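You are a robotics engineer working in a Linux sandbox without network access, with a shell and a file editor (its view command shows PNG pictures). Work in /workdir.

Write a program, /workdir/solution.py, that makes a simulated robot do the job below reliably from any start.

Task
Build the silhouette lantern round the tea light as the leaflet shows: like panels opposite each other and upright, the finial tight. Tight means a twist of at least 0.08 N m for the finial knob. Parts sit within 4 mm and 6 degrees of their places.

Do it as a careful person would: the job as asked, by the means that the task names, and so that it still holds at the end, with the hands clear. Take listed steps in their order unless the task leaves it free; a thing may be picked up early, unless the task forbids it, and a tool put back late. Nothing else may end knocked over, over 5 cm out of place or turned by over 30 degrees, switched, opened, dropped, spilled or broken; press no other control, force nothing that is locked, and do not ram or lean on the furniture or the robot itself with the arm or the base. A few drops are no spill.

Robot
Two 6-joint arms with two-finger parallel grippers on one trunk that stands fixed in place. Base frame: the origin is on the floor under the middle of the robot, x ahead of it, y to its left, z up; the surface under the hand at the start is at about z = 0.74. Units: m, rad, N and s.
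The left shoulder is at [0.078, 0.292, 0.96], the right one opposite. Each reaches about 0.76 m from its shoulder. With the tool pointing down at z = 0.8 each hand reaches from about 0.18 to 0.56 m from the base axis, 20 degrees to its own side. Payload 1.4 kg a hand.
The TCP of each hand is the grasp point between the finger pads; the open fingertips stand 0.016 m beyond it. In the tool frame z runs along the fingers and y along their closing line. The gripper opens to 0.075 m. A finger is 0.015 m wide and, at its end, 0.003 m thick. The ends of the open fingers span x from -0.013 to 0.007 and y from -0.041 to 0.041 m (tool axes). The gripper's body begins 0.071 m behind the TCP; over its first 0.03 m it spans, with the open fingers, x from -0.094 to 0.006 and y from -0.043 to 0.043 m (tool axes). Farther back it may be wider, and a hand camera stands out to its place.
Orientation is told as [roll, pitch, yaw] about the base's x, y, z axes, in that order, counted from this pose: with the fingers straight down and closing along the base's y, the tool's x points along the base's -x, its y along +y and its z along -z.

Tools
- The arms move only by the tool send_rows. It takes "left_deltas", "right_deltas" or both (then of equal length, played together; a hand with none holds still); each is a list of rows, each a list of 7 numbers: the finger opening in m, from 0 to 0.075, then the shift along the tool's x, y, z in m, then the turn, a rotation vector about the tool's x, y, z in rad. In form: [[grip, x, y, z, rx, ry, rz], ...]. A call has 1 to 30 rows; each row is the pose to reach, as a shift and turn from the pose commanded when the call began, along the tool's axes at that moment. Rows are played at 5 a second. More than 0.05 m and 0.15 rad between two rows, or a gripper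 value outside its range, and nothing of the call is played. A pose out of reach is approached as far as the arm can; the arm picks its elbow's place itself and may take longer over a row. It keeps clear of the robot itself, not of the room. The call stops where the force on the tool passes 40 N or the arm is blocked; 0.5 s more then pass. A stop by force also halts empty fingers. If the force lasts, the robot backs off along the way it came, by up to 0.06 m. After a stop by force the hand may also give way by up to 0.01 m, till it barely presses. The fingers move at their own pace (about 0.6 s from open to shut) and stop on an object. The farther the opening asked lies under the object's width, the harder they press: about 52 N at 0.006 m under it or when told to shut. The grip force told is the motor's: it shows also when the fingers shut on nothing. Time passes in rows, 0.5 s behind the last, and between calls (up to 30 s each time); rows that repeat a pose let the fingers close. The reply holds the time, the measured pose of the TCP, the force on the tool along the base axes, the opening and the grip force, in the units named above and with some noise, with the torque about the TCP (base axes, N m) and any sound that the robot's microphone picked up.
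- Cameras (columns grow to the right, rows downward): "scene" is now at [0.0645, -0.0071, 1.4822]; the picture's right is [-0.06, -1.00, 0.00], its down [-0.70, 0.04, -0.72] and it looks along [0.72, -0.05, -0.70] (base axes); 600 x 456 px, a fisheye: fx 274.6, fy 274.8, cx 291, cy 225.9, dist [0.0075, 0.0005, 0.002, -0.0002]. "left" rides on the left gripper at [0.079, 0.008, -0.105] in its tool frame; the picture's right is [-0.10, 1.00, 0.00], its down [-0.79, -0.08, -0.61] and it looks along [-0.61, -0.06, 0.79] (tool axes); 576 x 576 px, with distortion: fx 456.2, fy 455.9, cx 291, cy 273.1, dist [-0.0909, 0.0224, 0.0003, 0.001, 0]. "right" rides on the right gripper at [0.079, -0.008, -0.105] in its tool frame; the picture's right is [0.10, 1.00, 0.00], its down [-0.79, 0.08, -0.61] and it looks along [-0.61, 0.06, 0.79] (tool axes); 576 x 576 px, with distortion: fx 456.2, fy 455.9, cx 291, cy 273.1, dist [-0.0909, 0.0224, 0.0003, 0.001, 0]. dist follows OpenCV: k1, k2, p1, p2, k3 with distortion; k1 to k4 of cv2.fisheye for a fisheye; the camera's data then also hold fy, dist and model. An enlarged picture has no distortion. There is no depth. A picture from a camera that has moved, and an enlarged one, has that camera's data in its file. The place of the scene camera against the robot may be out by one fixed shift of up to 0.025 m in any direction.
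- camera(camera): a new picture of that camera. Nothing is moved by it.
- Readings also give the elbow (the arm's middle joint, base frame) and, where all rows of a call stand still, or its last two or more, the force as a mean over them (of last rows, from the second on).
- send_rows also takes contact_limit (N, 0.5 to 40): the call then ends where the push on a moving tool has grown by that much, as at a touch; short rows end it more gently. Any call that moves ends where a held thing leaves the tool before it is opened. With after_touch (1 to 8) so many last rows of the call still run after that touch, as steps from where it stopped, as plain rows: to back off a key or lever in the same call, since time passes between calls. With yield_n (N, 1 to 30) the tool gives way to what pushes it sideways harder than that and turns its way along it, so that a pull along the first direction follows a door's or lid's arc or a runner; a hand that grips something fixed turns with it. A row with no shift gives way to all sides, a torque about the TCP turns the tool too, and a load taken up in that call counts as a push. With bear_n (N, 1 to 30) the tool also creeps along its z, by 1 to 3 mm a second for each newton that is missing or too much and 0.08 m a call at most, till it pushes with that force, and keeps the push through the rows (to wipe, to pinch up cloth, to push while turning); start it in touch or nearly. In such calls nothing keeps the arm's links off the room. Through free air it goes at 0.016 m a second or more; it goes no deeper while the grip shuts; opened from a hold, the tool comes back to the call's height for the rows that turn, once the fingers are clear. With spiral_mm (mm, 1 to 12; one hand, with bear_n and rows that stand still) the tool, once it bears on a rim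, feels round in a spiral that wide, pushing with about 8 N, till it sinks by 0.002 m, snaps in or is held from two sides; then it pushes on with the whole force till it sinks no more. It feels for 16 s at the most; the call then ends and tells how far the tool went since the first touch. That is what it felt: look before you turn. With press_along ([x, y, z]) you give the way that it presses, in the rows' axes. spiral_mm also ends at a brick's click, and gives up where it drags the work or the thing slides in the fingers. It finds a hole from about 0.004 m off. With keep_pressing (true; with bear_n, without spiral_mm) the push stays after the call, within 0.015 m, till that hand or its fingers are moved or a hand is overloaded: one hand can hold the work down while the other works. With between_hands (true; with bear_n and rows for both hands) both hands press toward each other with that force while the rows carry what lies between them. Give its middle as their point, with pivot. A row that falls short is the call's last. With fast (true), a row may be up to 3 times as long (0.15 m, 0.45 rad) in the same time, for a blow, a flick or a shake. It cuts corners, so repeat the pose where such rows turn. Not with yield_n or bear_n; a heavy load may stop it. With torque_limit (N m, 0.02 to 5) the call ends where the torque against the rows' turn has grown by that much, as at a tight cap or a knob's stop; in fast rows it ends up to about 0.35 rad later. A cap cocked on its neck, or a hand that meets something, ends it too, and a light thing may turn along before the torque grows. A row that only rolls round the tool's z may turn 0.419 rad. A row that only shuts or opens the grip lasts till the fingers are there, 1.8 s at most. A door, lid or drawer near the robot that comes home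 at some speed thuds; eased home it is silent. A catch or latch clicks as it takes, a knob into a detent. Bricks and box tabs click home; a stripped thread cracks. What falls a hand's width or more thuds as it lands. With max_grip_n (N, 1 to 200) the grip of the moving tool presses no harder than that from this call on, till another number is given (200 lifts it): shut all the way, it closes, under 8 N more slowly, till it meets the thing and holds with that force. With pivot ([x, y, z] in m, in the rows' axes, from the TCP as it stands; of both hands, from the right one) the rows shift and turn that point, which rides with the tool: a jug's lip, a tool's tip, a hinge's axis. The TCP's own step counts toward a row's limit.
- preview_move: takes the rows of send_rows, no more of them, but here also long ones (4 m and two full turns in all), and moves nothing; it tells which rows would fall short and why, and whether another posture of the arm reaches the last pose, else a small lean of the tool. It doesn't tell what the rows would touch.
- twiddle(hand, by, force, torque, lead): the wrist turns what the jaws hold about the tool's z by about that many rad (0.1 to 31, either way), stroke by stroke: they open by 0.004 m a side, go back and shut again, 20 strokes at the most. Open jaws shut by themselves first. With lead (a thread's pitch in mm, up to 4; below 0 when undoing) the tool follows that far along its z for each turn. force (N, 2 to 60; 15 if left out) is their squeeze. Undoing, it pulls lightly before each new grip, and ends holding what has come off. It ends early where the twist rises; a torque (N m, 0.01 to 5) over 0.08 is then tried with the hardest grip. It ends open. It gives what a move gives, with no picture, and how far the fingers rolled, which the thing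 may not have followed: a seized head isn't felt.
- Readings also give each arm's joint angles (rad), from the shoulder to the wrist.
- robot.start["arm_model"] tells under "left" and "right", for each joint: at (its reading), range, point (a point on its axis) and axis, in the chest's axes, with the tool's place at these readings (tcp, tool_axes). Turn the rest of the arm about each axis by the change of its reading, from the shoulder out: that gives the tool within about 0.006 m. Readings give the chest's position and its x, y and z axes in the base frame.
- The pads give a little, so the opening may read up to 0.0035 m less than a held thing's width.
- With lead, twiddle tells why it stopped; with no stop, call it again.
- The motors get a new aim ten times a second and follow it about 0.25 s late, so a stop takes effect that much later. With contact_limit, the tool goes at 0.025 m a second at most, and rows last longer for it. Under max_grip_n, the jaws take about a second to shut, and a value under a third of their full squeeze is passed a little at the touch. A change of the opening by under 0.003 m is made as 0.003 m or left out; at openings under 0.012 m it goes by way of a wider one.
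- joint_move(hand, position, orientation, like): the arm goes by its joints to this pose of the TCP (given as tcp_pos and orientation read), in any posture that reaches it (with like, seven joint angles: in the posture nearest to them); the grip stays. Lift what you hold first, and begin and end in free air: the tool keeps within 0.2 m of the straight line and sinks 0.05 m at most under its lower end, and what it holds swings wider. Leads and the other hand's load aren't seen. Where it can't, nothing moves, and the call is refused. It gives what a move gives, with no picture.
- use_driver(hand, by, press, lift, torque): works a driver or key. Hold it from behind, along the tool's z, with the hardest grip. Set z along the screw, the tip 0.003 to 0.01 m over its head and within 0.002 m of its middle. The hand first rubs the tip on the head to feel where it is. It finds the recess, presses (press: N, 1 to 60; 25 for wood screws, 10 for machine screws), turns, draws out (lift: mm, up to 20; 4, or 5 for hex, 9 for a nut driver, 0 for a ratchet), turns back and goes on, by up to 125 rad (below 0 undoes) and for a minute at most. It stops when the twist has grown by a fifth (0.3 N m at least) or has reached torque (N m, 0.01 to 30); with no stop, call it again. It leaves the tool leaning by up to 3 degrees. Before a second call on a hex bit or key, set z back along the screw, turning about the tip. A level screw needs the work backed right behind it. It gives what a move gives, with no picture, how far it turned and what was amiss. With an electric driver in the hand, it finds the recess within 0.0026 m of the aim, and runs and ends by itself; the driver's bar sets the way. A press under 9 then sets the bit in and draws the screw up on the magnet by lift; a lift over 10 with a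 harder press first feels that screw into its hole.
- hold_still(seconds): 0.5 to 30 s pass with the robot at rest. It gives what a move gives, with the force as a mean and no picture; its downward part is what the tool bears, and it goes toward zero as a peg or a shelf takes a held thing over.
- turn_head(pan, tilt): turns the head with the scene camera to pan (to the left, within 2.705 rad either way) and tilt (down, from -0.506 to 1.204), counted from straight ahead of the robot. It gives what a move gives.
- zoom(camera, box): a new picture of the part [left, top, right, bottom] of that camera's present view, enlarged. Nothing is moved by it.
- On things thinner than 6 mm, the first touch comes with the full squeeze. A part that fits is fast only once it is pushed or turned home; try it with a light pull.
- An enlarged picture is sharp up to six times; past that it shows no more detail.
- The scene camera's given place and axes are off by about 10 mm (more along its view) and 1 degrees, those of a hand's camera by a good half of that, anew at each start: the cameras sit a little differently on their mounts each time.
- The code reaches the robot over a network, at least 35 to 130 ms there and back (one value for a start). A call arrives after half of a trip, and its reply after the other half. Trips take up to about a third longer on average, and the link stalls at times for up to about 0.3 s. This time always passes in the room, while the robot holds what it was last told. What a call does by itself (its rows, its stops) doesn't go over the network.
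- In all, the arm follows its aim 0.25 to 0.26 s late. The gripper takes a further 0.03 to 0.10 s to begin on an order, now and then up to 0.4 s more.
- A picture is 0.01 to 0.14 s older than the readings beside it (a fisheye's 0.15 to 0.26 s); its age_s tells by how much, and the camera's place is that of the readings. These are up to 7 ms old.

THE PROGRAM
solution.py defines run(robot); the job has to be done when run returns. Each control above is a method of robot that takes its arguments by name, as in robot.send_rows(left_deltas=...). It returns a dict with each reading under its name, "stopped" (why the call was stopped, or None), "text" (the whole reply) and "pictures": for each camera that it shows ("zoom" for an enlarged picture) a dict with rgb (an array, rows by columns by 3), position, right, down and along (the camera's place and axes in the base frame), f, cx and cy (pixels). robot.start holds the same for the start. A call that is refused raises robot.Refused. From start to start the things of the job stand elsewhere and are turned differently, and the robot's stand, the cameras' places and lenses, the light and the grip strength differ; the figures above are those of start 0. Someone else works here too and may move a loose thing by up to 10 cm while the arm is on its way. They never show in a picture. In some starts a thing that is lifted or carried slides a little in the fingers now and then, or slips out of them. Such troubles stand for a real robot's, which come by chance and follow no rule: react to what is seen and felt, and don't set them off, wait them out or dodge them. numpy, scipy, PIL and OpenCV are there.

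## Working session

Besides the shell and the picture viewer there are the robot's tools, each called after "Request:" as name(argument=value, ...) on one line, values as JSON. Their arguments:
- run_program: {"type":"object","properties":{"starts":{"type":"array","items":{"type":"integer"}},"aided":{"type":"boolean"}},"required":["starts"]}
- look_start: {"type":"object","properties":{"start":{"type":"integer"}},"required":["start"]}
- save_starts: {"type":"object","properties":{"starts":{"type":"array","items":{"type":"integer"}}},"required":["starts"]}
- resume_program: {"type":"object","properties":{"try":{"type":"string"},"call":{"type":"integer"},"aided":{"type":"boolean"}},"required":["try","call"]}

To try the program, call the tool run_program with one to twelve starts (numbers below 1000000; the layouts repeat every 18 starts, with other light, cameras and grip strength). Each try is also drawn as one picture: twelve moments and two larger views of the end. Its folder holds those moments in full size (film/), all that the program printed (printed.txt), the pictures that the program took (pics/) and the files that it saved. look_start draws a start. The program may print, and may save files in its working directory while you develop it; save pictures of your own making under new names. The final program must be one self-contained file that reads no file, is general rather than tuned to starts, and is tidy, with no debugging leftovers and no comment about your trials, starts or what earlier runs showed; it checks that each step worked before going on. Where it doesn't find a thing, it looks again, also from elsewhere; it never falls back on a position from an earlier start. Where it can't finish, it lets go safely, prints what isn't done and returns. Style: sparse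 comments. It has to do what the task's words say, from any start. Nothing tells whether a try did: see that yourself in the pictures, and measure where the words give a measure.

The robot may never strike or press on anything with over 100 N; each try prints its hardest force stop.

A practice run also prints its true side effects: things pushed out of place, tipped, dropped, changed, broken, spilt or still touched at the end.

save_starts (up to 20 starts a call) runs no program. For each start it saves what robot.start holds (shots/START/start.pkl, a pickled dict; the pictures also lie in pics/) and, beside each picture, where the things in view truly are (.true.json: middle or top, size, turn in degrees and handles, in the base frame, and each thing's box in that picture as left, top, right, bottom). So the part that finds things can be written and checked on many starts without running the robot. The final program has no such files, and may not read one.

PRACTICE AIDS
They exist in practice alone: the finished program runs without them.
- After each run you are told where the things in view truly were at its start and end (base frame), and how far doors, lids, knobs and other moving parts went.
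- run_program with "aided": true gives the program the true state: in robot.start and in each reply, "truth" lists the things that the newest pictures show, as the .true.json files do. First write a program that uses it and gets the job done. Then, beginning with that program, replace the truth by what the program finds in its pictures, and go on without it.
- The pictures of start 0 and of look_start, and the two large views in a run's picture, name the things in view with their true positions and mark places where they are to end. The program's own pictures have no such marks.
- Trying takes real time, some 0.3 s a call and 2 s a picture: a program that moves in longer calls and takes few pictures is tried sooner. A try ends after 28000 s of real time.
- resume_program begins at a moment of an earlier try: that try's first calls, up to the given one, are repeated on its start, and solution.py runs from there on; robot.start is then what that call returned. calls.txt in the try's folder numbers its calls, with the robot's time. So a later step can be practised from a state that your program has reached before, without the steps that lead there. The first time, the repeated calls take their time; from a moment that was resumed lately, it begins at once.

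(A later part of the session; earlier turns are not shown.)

```bash
cd /workdir && cat src/c_vision.py src/d_models.py
```

```text
# ---------------------------------------------------------------- model fitting in pictures

class View:
    def __init__(self, picture, eye=None):
        self.rgb, self.f = picture["rgb"], picture["f"]
        self.centre = np.array([picture["cx"], picture["cy"]])
        self.size = np.array(self.rgb.shape[1::-1])
        self.eye = eye or Frame(told_pose(picture))
        self.tone = np.sqrt(self.rgb.astype(np.float32) + 4)
        self.soft = ndi.gaussian_filter(self.tone, (0.9, 0.9, 0))
        self.grain = float(np.median(np.abs(self.soft[:, 2:] - self.soft[:, :-2])))
        self.slopes = {}

    def pixels(self, world):
        P = apply(inv(self.eye.world()), world)
        return P[..., :2] / np.maximum(P[..., 2:], 1e-3) * self.f + self.centre

    def rays(self, uv):
        uv = (np.asarray(uv, float) - self.centre) / self.f
        return unit(np.concatenate([uv, np.ones_like(uv[..., :1])], -1)) @ self.eye.world()[:3, :3].T

    def holds(self, uv, margin=5):
        return ((uv > margin) & (uv < self.size - 1 - margin)).all(-1)

    def colours(self, uv):
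        at = [uv[..., 1], uv[..., 0]]
        return np.stack([ndi.map_coordinates(self.soft[..., k], at, order=1, mode="nearest") for k in range(3)], -1)

    def slope(self, blur):
        if blur not in self.slopes:
            smooth = ndi.gaussian_filter(self.tone, (blur, blur, 0))
            self.slopes[blur] = np.stack(np.gradient(smooth, axis=(1, 0)), -1) * 2.5 * blur
        return self.slopes[blur]


def told_pose(picture):
    u, _, vt = np.linalg.svd(np.array([picture["right"], picture["down"], picture["along"]]).T)
    return pose(picture["position"], u @ vt)


def ray_hits(origin, points, body, swell):
    """For rays from origin (0) through points (1): where each first enters the body, else inf."""
    back = inv(body.world())
    start = apply(back, origin)
    ways = apply(back, points) - start
    first = np.full(len(points), np.inf)
    for planes in body.shape.planes:
        height = planes[:, :3] @ start + planes[:, 3] - swell
        if (height < 0).all():
            continue
        rate = ways @ planes[:, :3].T
        t = -height / np.where(np.abs(rate) < 1e-12, 1e-12, rate)
        enter = np.where(rate < 0, t, 0).max(1)
        leave = np.where(rate >= 0, t, np.inf).min(1)
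        first = np.where(enter < leave, np.minimum(first, enter), first)
    return first


def visible_edges(view, body, others):
    T, origin = body.world(), view.eye.world()[:3, 3]
    E = body.shape.edges
    towards = unit(apply(inv(T), origin) - E[:, :3])
    E = E[((E[:, 6:9] * towards).sum(1) > 0) & ((E[:, 12:15] * towards).sum(1) <= 0)]
    E = E[view.holds(view.pixels(apply(T, E[:, :3])))]
    points = apply(T, E[:, :3])
    keep = ray_hits(origin, points, body, -0.15 * MM) > 0.999
    for other in others:
        if other is not body:
            hit = ray_hits(origin, points, other, 0)
            keep &= np.isinf(hit) if body.shape.black and other.shape.black else hit > 0.997
    return E[keep]


def projected(view, T, E):
    points = apply(T, E[:, :3])
    uv = view.pixels(points)
    along = unit(view.pixels(points + 1e-5 * E[:, 3:6] @ T[:3, :3].T) - uv)
    normal = np.c_[-along[:, 1], along[:, 0]]
    outward = view.pixels(points + 1e-5 * E[:, 9:12] @ T[:3, :3].T) - uv
    return uv, normal * np.where((normal * outward).sum(1) < 0, -1, 1)[:, None]


def contrast(change, tint):
    return np.where(tint.any(-1), (change * tint).sum(-1), np.linalg.norm(change, axis=-1))


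def edge_score(view, uv, normal, tint, blur):
    """How well edges with these normals show at uv (any leading axes), from 0 to 1."""
    at = np.clip(np.rint(uv).astype(int), 0, view.size - 1)
    slope = view.slope(blur)[at[..., 1], at[..., 0]]
    across = contrast((slope * normal[..., None, :]).sum(-1), tint)
    along = np.linalg.norm(slope[..., 0] * normal[..., 1:] - slope[..., 1] * normal[..., :1], axis=-1)
    across = np.maximum(across - along, 0)
    return across / (across + 0.8) * view.holds(uv, 0)


def best_shift(view, uv, normal, tint, reach):
    shift, pick = np.zeros(2), slice(None, None, 1 + len(uv) // 160)
    while reach > 2:
        step = max(1, int(np.ceil(reach / 18)))
        line = np.arange(-np.ceil(reach / step), np.ceil(reach / step) + 1) * step
        grid = np.stack(np.meshgrid(line, line), -1).reshape(-1, 2)
        score = edge_score(view, uv[pick] + shift + grid[:, None], normal[pick], tint[pick], 1 + (step > 1) + (step > 3))
        shift = shift + grid[np.argmax(score.mean(1) * (1 - 0.15 * (grid ** 2).sum(1) / reach ** 2))]
        reach = 1.5 * step
    return shift


def pose_scores(view, E, poses, blur):
    """The edge score of a body at each of many poses."""
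    E, scores = E[::1 + len(E) // 150], []
    for T in np.array_split(inv(view.eye.world()) @ poses, 1 + len(poses) // 1500):
        P, along, out = (E[:, k:k + 3] @ T[:, :3, :3].transpose(0, 2, 1) for k in (0, 3, 9))
        P = P + T[:, None, :3, 3]
        xy = P[..., :2] / np.maximum(P[..., 2:], 1e-3)
        normal = unit(along[..., :2] - xy * along[..., 2:])[..., ::-1] * [-1, 1]
        normal *= np.sign((normal * (out[..., :2] - xy * out[..., 2:])).sum(-1, keepdims=True))
        scores.append(edge_score(view, xy * view.f + view.centre, normal, E[:, 15:], blur).mean(1))
    return np.concatenate(scores)


def grid(*lines):
    """Poses for all combinations of shifts along x, y, z and turns about them."""
    x = np.stack(np.meshgrid(*lines, indexing="ij"), -1).reshape(-1, 6)
    poses = np.tile(np.eye(4), (len(x), 1, 1))
    poses[:, :3, 3], poses[:, :3, :3] = x[:, :3], Rotation.from_rotvec(x[:, 3:]).as_matrix()
    return poses


def span(reach, step):
    return np.arange(-round(reach / step), round(reach / step) + 1) * step


def seek(views, body, bodies, poses, soft=0.6):
    """The one of these poses in the world at which the body's edges show best, and its score."""
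    total, count = np.zeros(len(poses)), 1e-9
    for view in views:
        E = visible_edges(view, body, bodies)
        if len(E) > 8:
            scale = view.f / np.linalg.norm(body.world()[:3, 3] - view.eye.world()[:3, 3])
            total += len(E) * pose_scores(view, E, poses, int(np.clip(soft * MM * scale + 0.5, 1, 3)))
            count += len(E)
    return poses[total.argmax()], total.max() / count


def find_edges(view, uv, normal, tint, reach):
    s = np.arange(-np.ceil(reach) - 1.5, np.ceil(reach) + 1.6, 0.5)
    along = np.c_[-normal[:, 1], normal[:, 0]][:, None]
    line = uv[:, None] + s[:, None] * normal[:, None]
    profile = sum(view.colours(line + k * along) for k in (-2.2, 0, 2.2)) / 3
    rise, s = contrast(profile[:, 4:] - profile[:, :-4], tint[:, None]), s[2:-2]
    a, b, c = rise[:, :-2], rise[:, 1:-1], rise[:, 2:]
    merit = np.where((b >= a) & (b >= c), b * np.exp(-0.5 * (s[1:-1] / reach) ** 2), -1)
    rows, i = np.arange(len(uv)), merit.argmax(1)
    a, b, c = a[rows, i], b[rows, i], c[rows, i]
    offset = s[1:-1][i] + 0.25 * (a - c) / np.minimum(a - 2 * b + c, -1e-6)
    floor = 0.06 + 3 * view.grain
    weight = np.clip(b / floor - 1, 0, 1) * (merit[rows, i] > 0)
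    return uv + np.clip(offset, s[0], s[-1])[:, None] * normal, weight


def fit(views, bodies, reach, pairs, stages=(1.0, 0.7, 0.45, 0.3, 0.3)):
    """Moves the free frames of the views and bodies till the bodies' edges lie on those of the
    pictures. reach (m) is how far a body may appear from where it is expected. Each body's
    support becomes the share of its visible edges that was found."""
    free = []
    for frame in [f for start in [v.eye for v in views] + bodies for f in start.chain()]:
        if frame.spread is not None and frame not in free:
            free.append(frame)
    priors = [f.T for f in free]
    matches = []
    for stage, width in enumerate(stages):
        matches = []
        for view, body in pairs:
            E = visible_edges(view, body, bodies)
            if len(E) < 4:
                continue
            T = body.world()
            scale = view.f / np.linalg.norm(apply(T, E[:, :3].mean(0)) - view.eye.world()[:3, 3])
            uv, normal = projected(view, T, E)
            if stage < 2:
                uv = uv + best_shift(view, uv, normal, E[:, 15:], reach * scale / (1 + 3 * stage))
            leash = max(1.5, width * (1.2 * MM + 0.15 * reach * (stage < 2)) * scale + 0.6)
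            found, weight = find_edges(view, uv, normal, E[:, 15:], leash)
            matches.append((view, body, E, found, normal, weight, leash, 0.4 + 0.12 * MM * scale))
        for _ in range(4):
            adjust(free, priors, matches)
    for body in bodies:
        body.shares = {}
    for view, body, E, found, normal, weight, _, noise in matches:
        miss = ((view.pixels(apply(body.world(), E[:, :3])) - found) * normal).sum(1)
        body.shares[view] = (((np.abs(miss) < 1.5 * noise) & (weight > 0.3)).sum(), len(E))
    for body in bodies:
        hits, total = np.sum([(0, 4), *body.shares.values()], 0)
        body.support = hits / total
    return matches


def adjust(free, priors, matches):
    if not free:
        return
    spread = np.concatenate([f.spread for f in free])
    H = np.diag(spread ** -2)
    g = np.concatenate([twist_of(inv(T) @ f.T) for T, f in zip(priors, free)]) / spread ** 2
    for view, body, E, found, normal, weight, leash, noise in matches:
        points, eye = apply(body.world(), E[:, :3]), view.eye.world()
        P = apply(inv(eye), points)
        miss = ((P[:, :2] / P[:, 2:] * view.f + view.centre - found) * normal).sum(1)
        pull = np.c_[normal, -(normal * P[:, :2]).sum(1) / P[:, 2]] * view.f / P[:, 2:] @ eye[:3, :3].T
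        J = np.zeros((len(E), len(spread)))
        for sign, start in ((1, body), (-1, view.eye)):
            for frame in start.chain():
                if frame in free:
                    F, k = frame.world(), 6 * free.index(frame)
                    J[:, k:k + 6] += sign * np.c_[pull @ F[:3, :3], np.cross(points - F[:3, 3], pull) @ F[:3, :3]]
        w = weight / (1 + (miss / (0.3 * leash)) ** 2) / noise ** 2
        H += J.T @ (J * w[:, None])
        g += J.T @ (w * miss)
    step = -np.linalg.solve(H, g)
    for k, frame in enumerate(free):
        frame.T = frame.T @ twist(step[6 * k:6 * k + 6])


# ---------------------------------------------------------------- the kit and the gripper (mm)

PAPER = unit(np.array([0.2, 0.3, 0.9]))
SOCKET = 36 * MM
BASE_HEIGHT = 26 * MM
TABLE_TOP, BOARD_TOP, BOARD_HALF = 0.74, 0.749, np.array([0.15, 0.33])
CORNERS = [np.array([a, b, 0]) * SOCKET for a, b in ((1, -1), (1, 1), (-1, -1), (-1, 1))]


def base_shape():
    a = np.arange(40) * np.pi / 20
    ring = [edge(r * MM * (d - 0.05 * e) + 6.2 * MM * EZ, r * MM * (d + 0.05 * e) + 6.2 * MM * EZ, EZ, s * d, s * d)
            for d, e in zip(np.c_[np.cos(a), np.sin(a), 0 * a], np.c_[-np.sin(a), np.cos(a), 0 * a])
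            for r, s in ((22.6, 1), (20.4, -1))]
    holes = [square(c, 6.25 * MM, True, -DARK, 2.2 * MM) for c in CORNERS]
    sides = outline(box((-54, 54), (-54, 54), (-18, -1)), ANY, ANY)
    edges = [square(ANY, 54 * MM, False, ANY, 4 * MM), sides[np.abs(sides[:, 5]) > 0.5], *holes, *ring]
    return Shape([box((-54, 54), (-54, 54), (-26, 0))], edges)


def post_shape():
    """Origin at the middle of its foot."""
    tenon, shaft = box((-5.7, 5.7), (-5.7, 5.7), (0, 20)), box((-5.85, 5.85), (-5.85, 5.85), (20, 108))
    E, F = outline(tenon, DARK, step=0.8 * MM), outline(shaft, DARK, step=2.5 * MM)
    edges = [E[E[:, 2] < 0.1 * MM], E[np.abs(E[:, 5]) > 0.5][::3], F[np.abs(F[:, 5]) > 0.5]]
    crown = np.array([[5.9, -5.9], [5.9, -1.7], [3.2, -1.7], [3.2, 1.7], [5.9, 1.7], [5.9, 5.9]])
    for k in range(4):
        line = np.c_[crown, np.full(6, 108)] * MM @ turn(k * 90 * DEG * EZ)
        edges += [edge(a, b, EZ, unit(np.cross(b - a, EZ)), step=1.4 * MM) for a, b in zip(line, line[1:])]
    return Shape([tenon, shaft], edges, black=True)


def panel_shape():
    """Origin at the middle of its lower edge, x along that edge."""
    plate = box((-32.5, 32.5), (-1.2, 1.2), (0, 86))
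    edges = [outline(plate, folds=ANY)]
    for side in (1, -1):
        window = box((-26.5, 26.5), (1.2 * side,), (6, 80))[[0, 1, 3, 2, 0]]
        for a, b in zip(window, window[1:]):
            inward = unit(window[:4].mean(0) - (a + b) / 2)
            edges.append(edge(a, b, side * EY, inward, inward, PAPER))
    return Shape([plate], edges)


def turned_shape(profiles):
    edges = []
    for profile in profiles:
        wide = max(profile)[0] > 5
        E = outline(lathe(profile, 36 if wide else 16), ANY, ANY, 2.5 * MM)
        crowded = wide & (np.hypot(E[:, 0], E[:, 1]) < 4 * MM) & (np.arctan2(E[:, 1], E[:, 0]) % (40 * DEG) > 10 * DEG)
        edges.append(E[~crowded])
    return Shape([lathe(p, 12) for p in profiles], edges)


def roof_shape():
    skirt = box((-46, 46), (-46, 46), (0, 7))
    hat = np.vstack([box((-48, 48), (-48, 48), (7, 9)), box((-14, 14), (-14, 14), (30,))])
    knob = turned_shape([[(13.9, 30), (13.9, 49)], [(2.9, 49), (2.9, 54), (2, 55)]])
    edges = np.vstack([outline(skirt, step=4 * MM), outline(hat, ANY, ANY, 4 * MM), knob.edges])
    hidden = np.isclose(edges[:, 2, None], np.array([30, 49]) * MM).any(1) & (edges[:, 8] < -0.5)
    return Shape([skirt, hat] + knob.pieces, [edges[~hidden]])


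def finger_shape(opening):
    edges = []
    for side in (1, -1):
        tip, kink, shoulder, nail, heel, back = (
            np.array([[4.5, 2.2, 14.9], [6.6, 6.3, -14.6], [7, 19.5, -46], [4.5, -0.6, 14.9], [-8.2, -0.6, 14.7],
                      [-34.6, 0.3, -18.9]]) * MM + opening / 2 * EY) * [1, side, 1]
        out = side * EY
        edges += [edge(tip, kink, EX, out, ANY, DARK), edge(kink, shoulder, EX, out, ANY, DARK),
                  edge(nail, tip, EX, EZ, ANY, DARK, 1.4 * MM), edge(nail, heel, -out, EZ, ANY, DARK),
                  edge(heel, back, -out, -EX, ANY, DARK)]
    return Shape([], edges)


@lru_cache(None)
def gripper_shape(opening):
    y = opening / 2 - 0.6
    pieces = [box((-94, 7), (-47, 47), (-101, -71)), box((-84, -14), (-30, 30), (-205, -101)),
              box((-14, 80), (-12, 12), (-135, -123)), box((79, 111), (-22, 22), (-145, -112))]
    for side in (1, -1):
        levels = [box(xs, (side * y, side * (y + t)), zs) for xs, t, zs in (
            ((-10, 6), 4, (16,)), ((-34, 7), 8, (-14.6,)), ((-62, 8), 20, (-42,)), ((-94, 8), 28, (-54, -72)))]
        pieces += [np.vstack(pair) for pair in zip(levels, levels[1:])]
    return Shape(pieces, black=True)


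BASE, POST, PANEL, ROOF = base_shape(), post_shape(), panel_shape(), roof_shape()
LIGHT = turned_shape([[(18, 0), (19, 1), (19, 18)], [(1.9, 18), (3.6, 23.5), (0.6, 35)]])
FINIAL = turned_shape([[(11, 0), (11, 8)], [(11, 8.2), (13, 12.3), (13, 21.3), (8.1, 28.3), (2.7, 31)]])
RACK = Shape([box((-15, 15), (-88, 88), (0, 24))])
HOLDER = Shape([box((-25, 25), (-8, 8), (0, 14))])
BOARD = Shape([box((-400, 400), (-700, 700), (-50, 0))])
LEAFLET = Shape([box((0, 100), (-220, 220), (0, 275))])
TRUNK = Shape([box((-200, 135), (-380, 380), (0, 855)), box((-200, 45), (-150, 150), (855, 1600))])
HOLES = Shape([box((-6.5, 6.5), (-6.5, 6.5), (-1, -0.1)) + c for c in CORNERS], black=True)

# Colours that tell where to look for a thing: the colour, points of the thing, and the share of them that is enough.
LOOKS = {
    BASE: [("grey", box((-50, -25, 25, 50), (-50, -25, 25, 50), (0,)), 1)],
    POST: [("black", box((-2.5, 2.5), (-2.5, 2.5), range(45, 108, 10)), 1),
           ("lit", box((0,), (-16, 16), (50, 70, 90)), 0.7), ("lit", box((-3, 3), (-3, 3), (122, 128)), 0.7)],
    PANEL: [("warm", np.r_[box((-29.5, 29.5), (0,), range(23, 84, 12)), box(range(-20, 21, 10), (0,), (83,))], 1),
            ("white", box(range(-22, 23, 11), (0,), range(28, 78, 12)), 0.3)],
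    ROOF: [("copper", box((-44, -22, 22, 44), (-44, -22, 22, 44), (9,)), 1)],
    LIGHT: [("white", lathe([(15, 4), (15, 16)], 10), 1)],
    FINIAL: [("brass", lathe([(8, 4), (10, 12), (10, 20)], 8), 0.85)],
}
```

```bash
cd /workdir && cat src/e_arm.py src/f_room.py src/g_parts.py
```

```text
# ---------------------------------------------------------------- arms

JOINTS = [0, 1, 3, 4, 5, 6]
OPEN = 0.075
LEVER = np.array([1, 1, 1, 0.15, 0.15, 0.15])
STIFFNESS = np.array([80, 80, 80, 10, 10, 10])


def upright(yaw, lean):
    """Tool axes with the closing line level, the camera behind and the fingers leaning ahead."""
    return turn(yaw * EZ) @ turn(-lean * EY) @ DOWN


def framing(lens, eye, points, margin):
    """The square part of a camera's picture that holds these points."""
    P = apply(inv(eye), points)
    xy = P[:, :2] / np.maximum(P[:, 2:], 0.01)
    r = np.maximum(np.linalg.norm(xy, axis=1, keepdims=True), 1e-9)
    if lens["model"] == "fisheye":
        xy = xy * np.arctan(r) / r
    else:
        xy = xy * (1 + lens["dist"][0] * np.minimum(r, 1) ** 2 + lens["dist"][1] * np.minimum(r, 1) ** 4)
    size = np.array(lens["rgb"].shape[1::-1])
    uv = np.clip(xy * lens["f"] + [lens["cx"], lens["cy"]], 0, size)
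    side = np.ptp(uv, axis=0).max() + 2 * margin * lens["f"] / max(P[:, 2].mean(), 0.05)
    side = np.clip(side, 70, size.min())
    corner = np.clip((uv.min(0) + uv.max(0) - side) / 2, 0, size - side)
    return [float(c) for c in (*corner, *(corner + side))]


class Arm:
    def __init__(self, robot, name):
        self.robot, self.name, self.side = robot, name, 1 if name == "left" else -1
        model, chest = robot.start["arm_model"][name], np.array(robot.start["chest position"])
        self.zero = np.array(model["at"])[JOINTS]
        self.points = np.array(model["point"])[JOINTS] + chest
        self.axes = unit(np.array(model["axis"])[JOINTS])
        self.low, self.high = np.array(model["range"])[JOINTS].T
        u, _, vt = np.linalg.svd(np.array(model["tool_axes"]).T)
        self.rest = pose(np.array(model["tcp"]) + chest, u @ vt)
        self.errors, self.sightings, self.patch = np.zeros(15), [], np.eye(4)
        self.hand, self.load, self.errand = Frame(np.eye(4)), None, []
        self.lash, self.bearing = 0.0, 0.0
        self.note(robot.start)
        self.lens = robot.start["pictures"][name]
        self.eye = Frame(inv(self.told) @ told_pose(self.lens), parent=self.hand)
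        self.command, self.aim, self.grip = self.told, self.q, OPEN
        self.sag = np.array([0, -4, -3, 0, 0, 0]) * MM
        self.drag = np.array([9, 23, 15, 14, 11, 12]) * MM
        self.wide = self.joints(pose([0.17, self.side * 0.58, 1.0], upright(self.side, 0)))
        self.home = self.joints(pose([0.265, self.side * 0.44, 1.0], upright(0, 0)))

    def links(self, q):
        T, axes, points = np.eye(4), [], []
        for axis, point, angle in zip(self.axes, self.points, q - self.zero):
            axes.append(T[:3, :3] @ axis)
            points.append(apply(T, point))
            R = turn(axis * angle)
            T = T @ pose(point - R @ point, R)
        return T @ self.rest, np.array(axes), np.array(points)

    def forward(self, q):
        return self.links(q)[0]

    def rates(self, q):
        T, axes, points = self.links(q)
        return T, np.r_[np.cross(axes, T[:3, 3] - points).T, axes.T]

    def inverse(self, goal, q):
        for _ in range(25):
            T, J = self.rates(q)
            miss = gap(T, goal)
            if np.abs(miss).max() < 2e-6:
                return q
            q = q + np.clip(np.linalg.solve(J.T @ J + 1e-6 * np.eye(6), J.T @ miss), -0.4, 0.4)
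        return None

    def modelled(self, q, errors):
        return pose(errors[6:9]) @ self.forward(q + errors[:6]) @ twist(errors[9:])

    def tool(self, q):
        """Where the tool truly is at these joint readings, as far as the camera has told."""
        return self.modelled(q, self.errors) @ self.patch

    def leeway(self, q):
        return min((q - self.low).min(), (self.high - q).min(), q[2] - 0.25)

    def joints(self, goal, near=None, margin=0.02):
        if near is None:
            bearing = np.arctan2(*(goal[:3, 3] - self.points[0])[1::-1])
            yaw = np.arctan2(-goal[0, 1], goal[1, 1])
            near = np.array([-self.side * bearing, 0.8, 1.1, 1.2, 1.57, self.side * wrap(yaw - bearing)])
        e = self.errors
        q = self.inverse(pose(-e[6:9]) @ goal @ inv(twist(e[9:]) @ self.patch), near + e[:6])
        return None if q is None or self.leeway(q - e[:6]) < margin else q - e[:6]

    def learn(self, lasting=True):
        """Takes in the hand's pose as a picture has just shown it."""
        if lasting:
            self.sightings = [s for s in self.sightings if np.abs(s[0] - self.q).max() > 0.06][-19:]
            self.sightings.append((self.q, self.hand.T))
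            spread = np.array([50] * 6 + [20] * 3 + [2.5] * 3 + [8] * 3) * MM

            def misses(errors):
                rows = [gap(self.modelled(q, errors), T) * LEVER / (0.8 * MM) for q, T in self.sightings]
                return np.concatenate(rows + [errors / spread])

            for _ in range(3 if len(self.sightings) < 8 else 1):
                miss, J = jacobian(misses, self.errors)
                w = (1 + (miss / 3) ** 2) ** -0.25
                self.errors = self.errors - np.linalg.lstsq(J * w[:, None], miss * w, rcond=None)[0]
        self.patch = inv(self.modelled(self.q, self.errors)) @ self.hand.T

    def note(self, reply):
        R = Rotation.from_euler("xyz", reply[self.name + "_orientation"]).as_matrix()
        self.told = pose(reply[self.name + "_tcp_pos"], R @ DOWN)
        read = np.array(reply[self.name + "_joint angles"])[JOINTS]
        q = self.inverse(self.told, read)
        self.motors = read if q is None else q
        self.bearing = np.clip(self.bearing, self.motors[0] - self.lash, self.motors[0] + self.lash)
        self.q = np.r_[self.bearing, self.motors[1:]]
        self.width = reply[self.name + "_gripper_width"]
        self.hand.T, self.hand.shape = self.tool(self.q), gripper_shape(round(self.width / MM))
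        self.reply = reply

    def jump(self, q):
        """Goes there by the joints, which also makes the commanded pose known."""
        T = self.forward(q)
        angles = Rotation.from_matrix(T[:3, :3] @ DOWN).as_euler("xyz")
        self.note(self.robot.joint_move(hand=self.name, position=T[:3, 3].tolist(), orientation=angles.tolist(),
                                        like=np.insert(q, 2, 0).tolist()))
        self.command, self.aim = T, q

    def play(self, aims, rest=1, **options):
        """Sends joint aims as rows; says whether all were played."""
        rows, last = [], self.aim
        for aim in aims:
            aim = np.clip(aim, self.low + 0.004, self.high - 0.004)
            step = gap(self.forward(last), self.forward(aim))
            n = int(max(np.linalg.norm(step[:3]) / 0.04, np.linalg.norm(step[3:]) / 0.13)) + 1
            rows += list(np.linspace(last, aim, n + 1)[1:])
            last = aim
        rows += [last] * rest
        for k in range(0, len(rows), 30):
            part = rows[k:k + 30]
            deltas = [[self.grip, *twist_of(inv(self.command) @ self.forward(q))] for q in part]
            reply = self.robot.send_rows(**{self.name + "_deltas": deltas}, **options)
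            self.note(reply)
            if self.load and self.width < max(self.load.kind.width - 6 * MM, 0.5 * MM):
                name, self.load.parent, self.load.T = self.load.name, None, self.load.world()
                self.command, self.aim, self.load = self.told, self.motors, None
                raise Failed("the %s has slipped out of the fingers" % name)
            if reply["stopped"] or "out of reach" in reply["text"]:
                self.command, self.aim = self.told, self.motors
                return False
            self.command, self.aim = self.forward(part[-1]), part[-1]
        return True

    def follow(self, path, loads=None):
        """Moves through joint positions, leading each joint by what its friction and its load take."""
        aims, last, way, lead = [], self.q, np.zeros(6), self.drag + self.lash * np.eye(6)[0]
        for k, q in enumerate(path):
            ahead = path[min(k + 3, len(path) - 1)] - last
            if way[0] * ahead[0] < -0.0012:
                self.bearing = last[0]
            way = np.where(np.abs(ahead) > 0.0012, np.sign(ahead), way)
            aims.append(q + self.sag + way * lead + (0 if loads is None else loads[k] / STIFFNESS))
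            last = q
        first, done = self.q, self.play(aims)
        if done and loads is None:
            miss = np.clip(last - self.q, -0.008, 0.008) * (np.abs(last - first) > 0.003)
            self.sag, self.drag = self.sag + 0.2 * miss, np.clip(self.drag + 0.12 * miss * way, 0.004, 0.04)
        return done

    def path(self, poses):
        qs = [self.q]
        for T in poses:
            qs.append(self.joints(T, qs[-1], 0.0))
            if qs[-1] is None:
                raise Failed("a pose is out of reach")
        return qs[1:]

    def slide(self, goal, step=8 * MM):
        n = int(np.abs(gap(self.hand.T, goal) * LEVER).max() / step) + 2
        return self.follow(self.path(between(self.hand.T, goal, n)))

    def press(self, poses, point, force, start=None):
        """Goes through the poses while a point of the hand pushes with a force that grows from start."""
        path = self.path(poses)
        forces = np.linspace(force if start is None else start, force, len(path) + 1)[1:]
        loads = []
        for q, F in zip(path, forces):
            T, J = self.rates(q)
            loads.append(J.T @ np.r_[F, np.cross(T[:3, :3] @ point, F)])
        return self.follow(path, loads)

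    def reach(self, goal, tolerance, point=ANY, tries=3):
        for _ in range(tries):
            if np.abs((apply(self.hand.T, point) - apply(goal, point)) * [1, 1, 0.7]).max() > tolerance:
                self.slide(goal)

    def rise(self, height):
        """Straight up, but leaning about the closing line where the arm can't get there otherwise."""
        for lean in (0, 0.08, -0.08, 0.16, -0.16, 0.3, -0.3, 0.5, -0.5):
            goal = nudged(self.hand.T, height * EZ) @ pose(R=turn(lean * EY))
            if self.joints(goal, self.q) is not None:
                break
        return self.slide(goal)

    def carry(self, pose_of_load):
        return self.slide(pose_of_load @ inv(self.load.T))

    def push(self, pose_of_load, rows, point, force, start=None):
        """Moves the load to a pose while a point of it pushes with a force."""
        poses = between(self.hand.T, pose_of_load @ inv(self.load.T), rows)
        return self.press(poses, apply(self.load.T, point), force, start)

    def relax(self):
        self.play([self.motors + self.sag])

    def set_grip(self, opening, **options):
        self.grip = float(opening)
        self.play([], **options)

    def view(self, points, margin):
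        corners = framing(self.lens, self.eye.world(), points, margin)
        return View(self.robot.zoom(camera=self.name, box=corners)["pictures"]["zoom"], self.eye)

    def calibrate(self):
        """Finds the camera's place on the gripper from the fingers' outlines."""
        shots = []
        for opening in (0.04, OPEN):
            self.set_grip(opening)
            self.play([], rest=3)
            picture = self.robot.zoom(camera=self.name, box=[40, 76, 540, 576])["pictures"]["zoom"]
            shots.append((picture, finger_shape(self.width)))
        best = None
        for depth in (0, -8 * MM, 8 * MM):
            eye = Frame(self.eye.T @ pose(depth * EZ), [4, 4, 8, 7, 7, 7])
            views = [View(picture, eye) for picture, _ in shots]
            fingers = [Frame(np.eye(4), shape=shape) for _, shape in shots]
            fit(views, fingers, 14 * MM, list(zip(views, fingers)))
            support = np.mean([f.support for f in fingers])
            if best is None or support > best[0]:
                best = support, eye.T
        if best[0] > 0.6:
            self.eye.T = best[1]
        return best[0] > 0.6


# ---------------------------------------------------------------- keeping clear

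def placed(shape, T):
    R = T[:3, :3]
    return [(apply(T, points), np.c_[planes[:, :3] @ R.T, planes[:, 3] - planes[:, :3] @ R.T @ T[:3, 3]])
            for points, planes in zip(shape.pieces, shape.planes)]


@lru_cache(None)
def beam(length):
    return Shape([box((-34, length + 34), (-36, 36), (-34, 34))])


def limbs(arm, q):
    """Upper arm, forearm and the two parts of the wrist."""
    _, axes, points = arm.links(q + arm.errors[:6])
    points, pieces = points + arm.errors[6:9], []
    wrist = points[4] + axes[4] * ((points[5] - points[4]) @ axes[4])
    for a, b in ((points[1], points[2]), (points[2], points[3]), (points[3], wrist), (wrist, points[4])):
        x = unit(b - a)
        pieces += placed(beam(round(np.linalg.norm(b - a) / MM)), pose(a, np.c_[x, axes[1], np.cross(x, axes[1])]))
    return pieces


class Room:
    """What one arm has to keep clear of. The other arm counts as somewhat thicker than it is drawn here."""

    def __init__(self, arm, bodies, other=None):
        self.arm, self.known = arm, {}
        self.pieces = [p for b in bodies if arm.hand not in b.chain() for p in placed(b.shape, b.world())]
        self.swell = np.zeros(len(self.pieces))
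        if other:
            self.add_arm(other, other.q)

    def add_arm(self, other, q):
        T = other.tool(q)
        pieces = placed(other.hand.shape, T) + limbs(other, q)
        pieces += placed(other.load.shape, T @ other.load.T) if other.load else []
        self.pieces, self.swell = self.pieces + pieces, np.r_[self.swell, np.full(len(pieces), 0.03)]

    @cached_property
    def bounds(self):
        return np.array([p.min(0) for p, _ in self.pieces]), np.array([p.max(0) for p, _ in self.pieces])

    def distance(self, pieces, enough=0.05):
        least, (low, high) = enough, self.bounds
        for points, planes in pieces:
            apart = np.maximum(low - points.max(0), points.min(0) - high).max(1)
            for k in np.flatnonzero(apart - self.swell < least):
                corners, faces = self.pieces[k]
                least = min(least, max(apart[k], ((points @ faces[:, :3].T).min(0) + faces[:, 3]).max(),
                                       ((corners @ planes[:, :3].T).min(0) + planes[:, 3]).max()) - self.swell[k])
        return least

    def clearance(self, q, opening=None):
        """The least distance of the arm from the rest: as it is, or without a load at this opening."""
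        arm, T = self.arm, self.arm.tool(q)
        pieces = placed(arm.hand.shape if opening is None else gripper_shape(round(opening / MM)), T)
        if arm.load and opening is None:
            pieces += placed(arm.load.shape, T @ arm.load.T)
        folded = min(np.hypot(*(points[:, :2] - arm.points[0, :2] - arm.errors[6:8]).T).min() for points, _ in pieces[:4]) - 0.09
        return min(self.distance(pieces + limbs(arm, q)), folded)

    def trouble(self, T, opening):
        """How awkward a pose of the hand is; inf where it can't be taken."""
        key = (T.round(4) + 0.0).tobytes(), opening
            q = self.arm.joints(T, margin=0.04)
            clearance = -1 if q is None else self.clearance(q, opening)
            self.known[key] = np.inf if clearance < 1.5 * MM else (
                3 * max(0, 1 - clearance / 0.012) ** 2 + 3 * max(0, 1 - self.arm.leeway(q) / 0.25) ** 2)

    def troubles(self, poses, opening):
        total = 0
        for T in poses:
            total += self.trouble(T, opening) if total < np.inf else 0
        return total

    def steps(self, a, b):
        n = int(np.abs((b - a) * [0.5, 0.5, 0.4, 0.3, 0.3, 0.15]).max() / 0.014) + 1
        return np.linspace(a, b, n + 1)[1:]

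    def route(self, start, goal, margin=0.025):
        """Joint positions to pass on a clear way, or None."""
        arm = self.arm
        ends = [(arm.tool(q), self.clearance(q)) for q in (start, goal)]

        def clear(a, b):
            for q in self.steps(a, b)[::-1]:
                T = arm.tool(q)
                need = min(c - MM + 0.2 * np.linalg.norm(gap(T, E) * LEVER) for E, c in ends)
                if self.clearance(q) < min(need, margin):
                    return False
            return True

        if clear(start, goal):
            return [goal]
        rng, nodes = np.random.default_rng(1), [start, goal]
        for k in range(40):
            T = ends[k % 2][0] if k < 16 else arm.tool(start + rng.random() * (goal - start))
            size = 0.3 + k / 30
            back = unit((arm.points[0] - T[:3, 3]) * [1, 1, 0])
            shift = EZ * rng.uniform(0.04, 0.16) + back * rng.uniform(0, 0.08) + rng.normal(size=3) * 0.03
            q = arm.joints(nudged(T, np.r_[shift, np.cross(EZ, back) * rng.uniform(0, 0.3)] * size))
            if q is not None and self.clearance(q) > margin:
                nodes.append(q)
        cost = np.array([[np.linalg.norm((a - b) * [1, 1, 1, 0.6, 0.6, 0.3]) + 0.15 for a in nodes] for b in nodes])
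        tried = set()
        while True:
            total, before = dijkstra(cost, indices=0, return_predecessors=True)
            if np.isinf(total[1]):
                return None
            way = [1]
            while way[0]:
                way.insert(0, before[way[0]])
            for a, b in zip(way, way[1:]):
                if (a, b) not in tried and not clear(nodes[a], nodes[b]):
                    cost[a, b] = cost[b, a] = 0
                    break
                tried.add((a, b))
            else:
                return [nodes[k] for k in way[1:]]


# ---------------------------------------------------------------- parts, grips and the poses of each fitting

LEANS = (0, 10, 20, 30, 40, 50, -10, -20)
QUARTERS = [turn(k * 90 * DEG * EZ) for k in range(4)]
POST_TILT, ROOF_SEAT, STUD_TOP = 14, 81 * MM, 55 * MM


def grips(height, leans=LEANS, shifts=(0,), yaws=(0,)):
    """Costs and poses of the hand on an upright part, the lowest corner of the fingertips at this height."""
    return [((lean / 35) ** 2 - 0.02 * x,
             pose(R=turn(yaw * DEG * EZ)) @ pose(np.array([x, 0, height + 7 * abs(np.sin(lean * DEG))]) * MM,
                                                 upright(0, lean * DEG)) @ pose([0.001, 0, -0.016]))
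            for lean in leans for x in shifts for yaw in yaws]


class Rest:
    """A way to stand on the board: its pose there, the turn after which it looks the same, a step of that turn,
    and how far the pose is in doubt (mm, mrad)."""

    def __init__(self, T, period, step, spread, stand=None):
        self.T, self.period, self.step, self.spread = T, period * DEG, step * DEG, np.array(spread, float)
        self.stand = stand


RESTS = {
    BASE: [Rest(pose(BASE_HEIGHT * EZ), 90, 2.5, [5, 5, 0.1, 0.1, 0.1, 50])],
    POST: [Rest(pose(), 90, 15, [3, 3, 0.1, 5, 5, 200], Shape([box((-15, 15), (-15, 15), (0, 24))]))],
    PANEL: [Rest(pose(R=turn(a * DEG * EX)), 180, 3, [3, 3, 0.1, 40, 0.1, 60], HOLDER) for a in (5, -5)],
    ROOF: [Rest(pose(), 90, 3, [5, 5, 0.1, 0.1, 0.1, 50])],
    LIGHT: [Rest(pose(), 0, 1, [5, 5, 0.1, 0.1, 0.1, 0.1]),
            Rest(pose(-2 * MM * EZ, turn(25 * DEG * EY)), 360, 15, [5, 5, 0.1, 50, 50, 0.1])],
    FINIAL: [Rest(pose(), 0, 1, [5, 5, 0.1, 0.1, 0.1, 0.1])],
}


# The play of the posts in their sockets and of the roof on them, and the finial's way down the stud.
SWAYS = {POST: grid([0], [0], [0], span(0.036, 0.004), span(0.036, 0.004), [0]),
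         ROOF: grid(span(0.006, 0.001), span(0.006, 0.001), [0], [0], [0], span(0.105, 0.015)),
         FINIAL: grid([0], [0], np.linspace(-7.2, -1, 32) * MM, [0], [0], [0])}
# Ways to slide between the fingers: a little, or far.
SLIPS = [grid(span(0.009, 0.0015), [0], span(0.024, 0.0015), [0], span(0.15, 0.025), [0]),
         grid(span(0.02, 0.002), [0], span(0.03, 0.002), [0], span(0.51, 0.03), [0])]


class Kind:
    """count: in the kit; turns: how many turns about z leave it the same; width: between the fingers; rise: the lift that frees it;
    force: of the grip; slack and play: how far its pose is in doubt where it stands and in the hand."""

    def __init__(self, shape, count, turns, holds, width, rise, force, slack, play):
        self.count = count
        self.shape, self.holds, self.width, self.rise, self.force = shape, holds, width * MM, rise * MM, force
        self.turns = [pose(R=turn(2 * np.pi * k / turns * EZ)) for k in range(turns)]
        self.slack, self.play = np.array(slack, float), np.array(play, float)
        self.wide, self.free = self.width + 18 * MM, self.width + 11 * MM


KINDS = {
    "tea light": Kind(LIGHT, 1, 24, grips(8), 38, 45, 15, [4, 4, 0.7, 5, 5, 0.1], [3, 2, 3, 20, 40, 0.1]),
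    "post": Kind(POST, 4, 4, grips(78), 12, 40, 55, [4, 4, 0.5, 8, 8, 2], [3, 0.7, 3, 8, 30, 0.2]),
    "panel": Kind(PANEL, 4, 2, grips(64, LEANS[:6], (0, -7, -14)), 2.4, 34, 45, [3, 3, 0.3, 20, 2, 10],
                  [3, 0.7, 3, 6, 30, 6]),
    "roof": Kind(ROOF, 1, 4, grips(33, yaws=range(0, 90, 15)), 28, 45, 45, [4, 4, 1, 5, 5, 30], [3, 3, 3, 30, 30, 30]),
    "finial": Kind(FINIAL, 1, 24, grips(10), 26, 45, 20, [4, 4, 0.7, 5, 5, 0.1], [3, 2, 3, 15, 40, 0.1]),
}


class Part(Frame):
    def __init__(self, name, T):
        super().__init__(T, shape=KINDS[name].shape)
        self.name, self.figure, self.fitted, self.seat, self.origin = name, None, False, None, T

    @property
    def kind(self):
        return KINDS[self.name]


def post_pose(socket, way, slack, height, tilt=POST_TILT):
    """A post leaning towards a corner of its socket, with its low corner slack short of it at a height (mm)."""
    corner = 5.7 * MM * way
    lean = turn(np.cross(EZ, unit(way)) * tilt * DEG)
    return socket @ pose(corner + (height * EZ - slack * way) * MM, lean) @ pose(-corner)


def panel_pose(slot, x, y, z, roll=0, swing=0):
    """A panel with its first corner at x, y, z (mm) of the slot, the other corner raised and swung aside."""
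    R = turn(swing * DEG * EZ) @ turn(-roll * DEG * EY)
    return slot @ pose(np.array([x, y, z]) * MM, R) @ pose(32.5 * MM * EX)


def light_uses(base):
    return [([base @ R, nudged(base @ R, 0.04 * EZ)], base @ R) for R in KINDS["tea light"].turns]


def post_uses(base, corner):
    sockets = [base @ pose(corner, R) for R in QUARTERS]
    return [([post_pose(socket, way, 3.5, 18), nudged(socket, 0.02 * EZ), nudged(socket, -0.02 * EZ)], (socket, way))
            for socket in sockets for way in np.sign(CORNERS)]


def panel_uses(base, side):
    slots = [base @ pose(side * SOCKET, R) for R in QUARTERS if abs(R[:, 0] @ side) < 0.5]
    return [([slot, panel_pose(slot, -26.5, 0, 100, 12), panel_pose(slot, -32.5, 0, 80)], slot) for slot in slots]


def roof_uses(base):
    seats = [base @ pose(ROOF_SEAT * EZ, R) for R in QUARTERS]
    return [([T, nudged(T, 0.03 * EZ)], T) for T in seats]


def finial_uses(top):
    poses = [top @ R for R in KINDS["finial"].turns]
    return [([nudged(T, 0.02 * EZ), T @ pose(R=turn(-0.7 * EZ)), T @ pose(R=turn(0.7 * EZ))], T) for T in poses]
```

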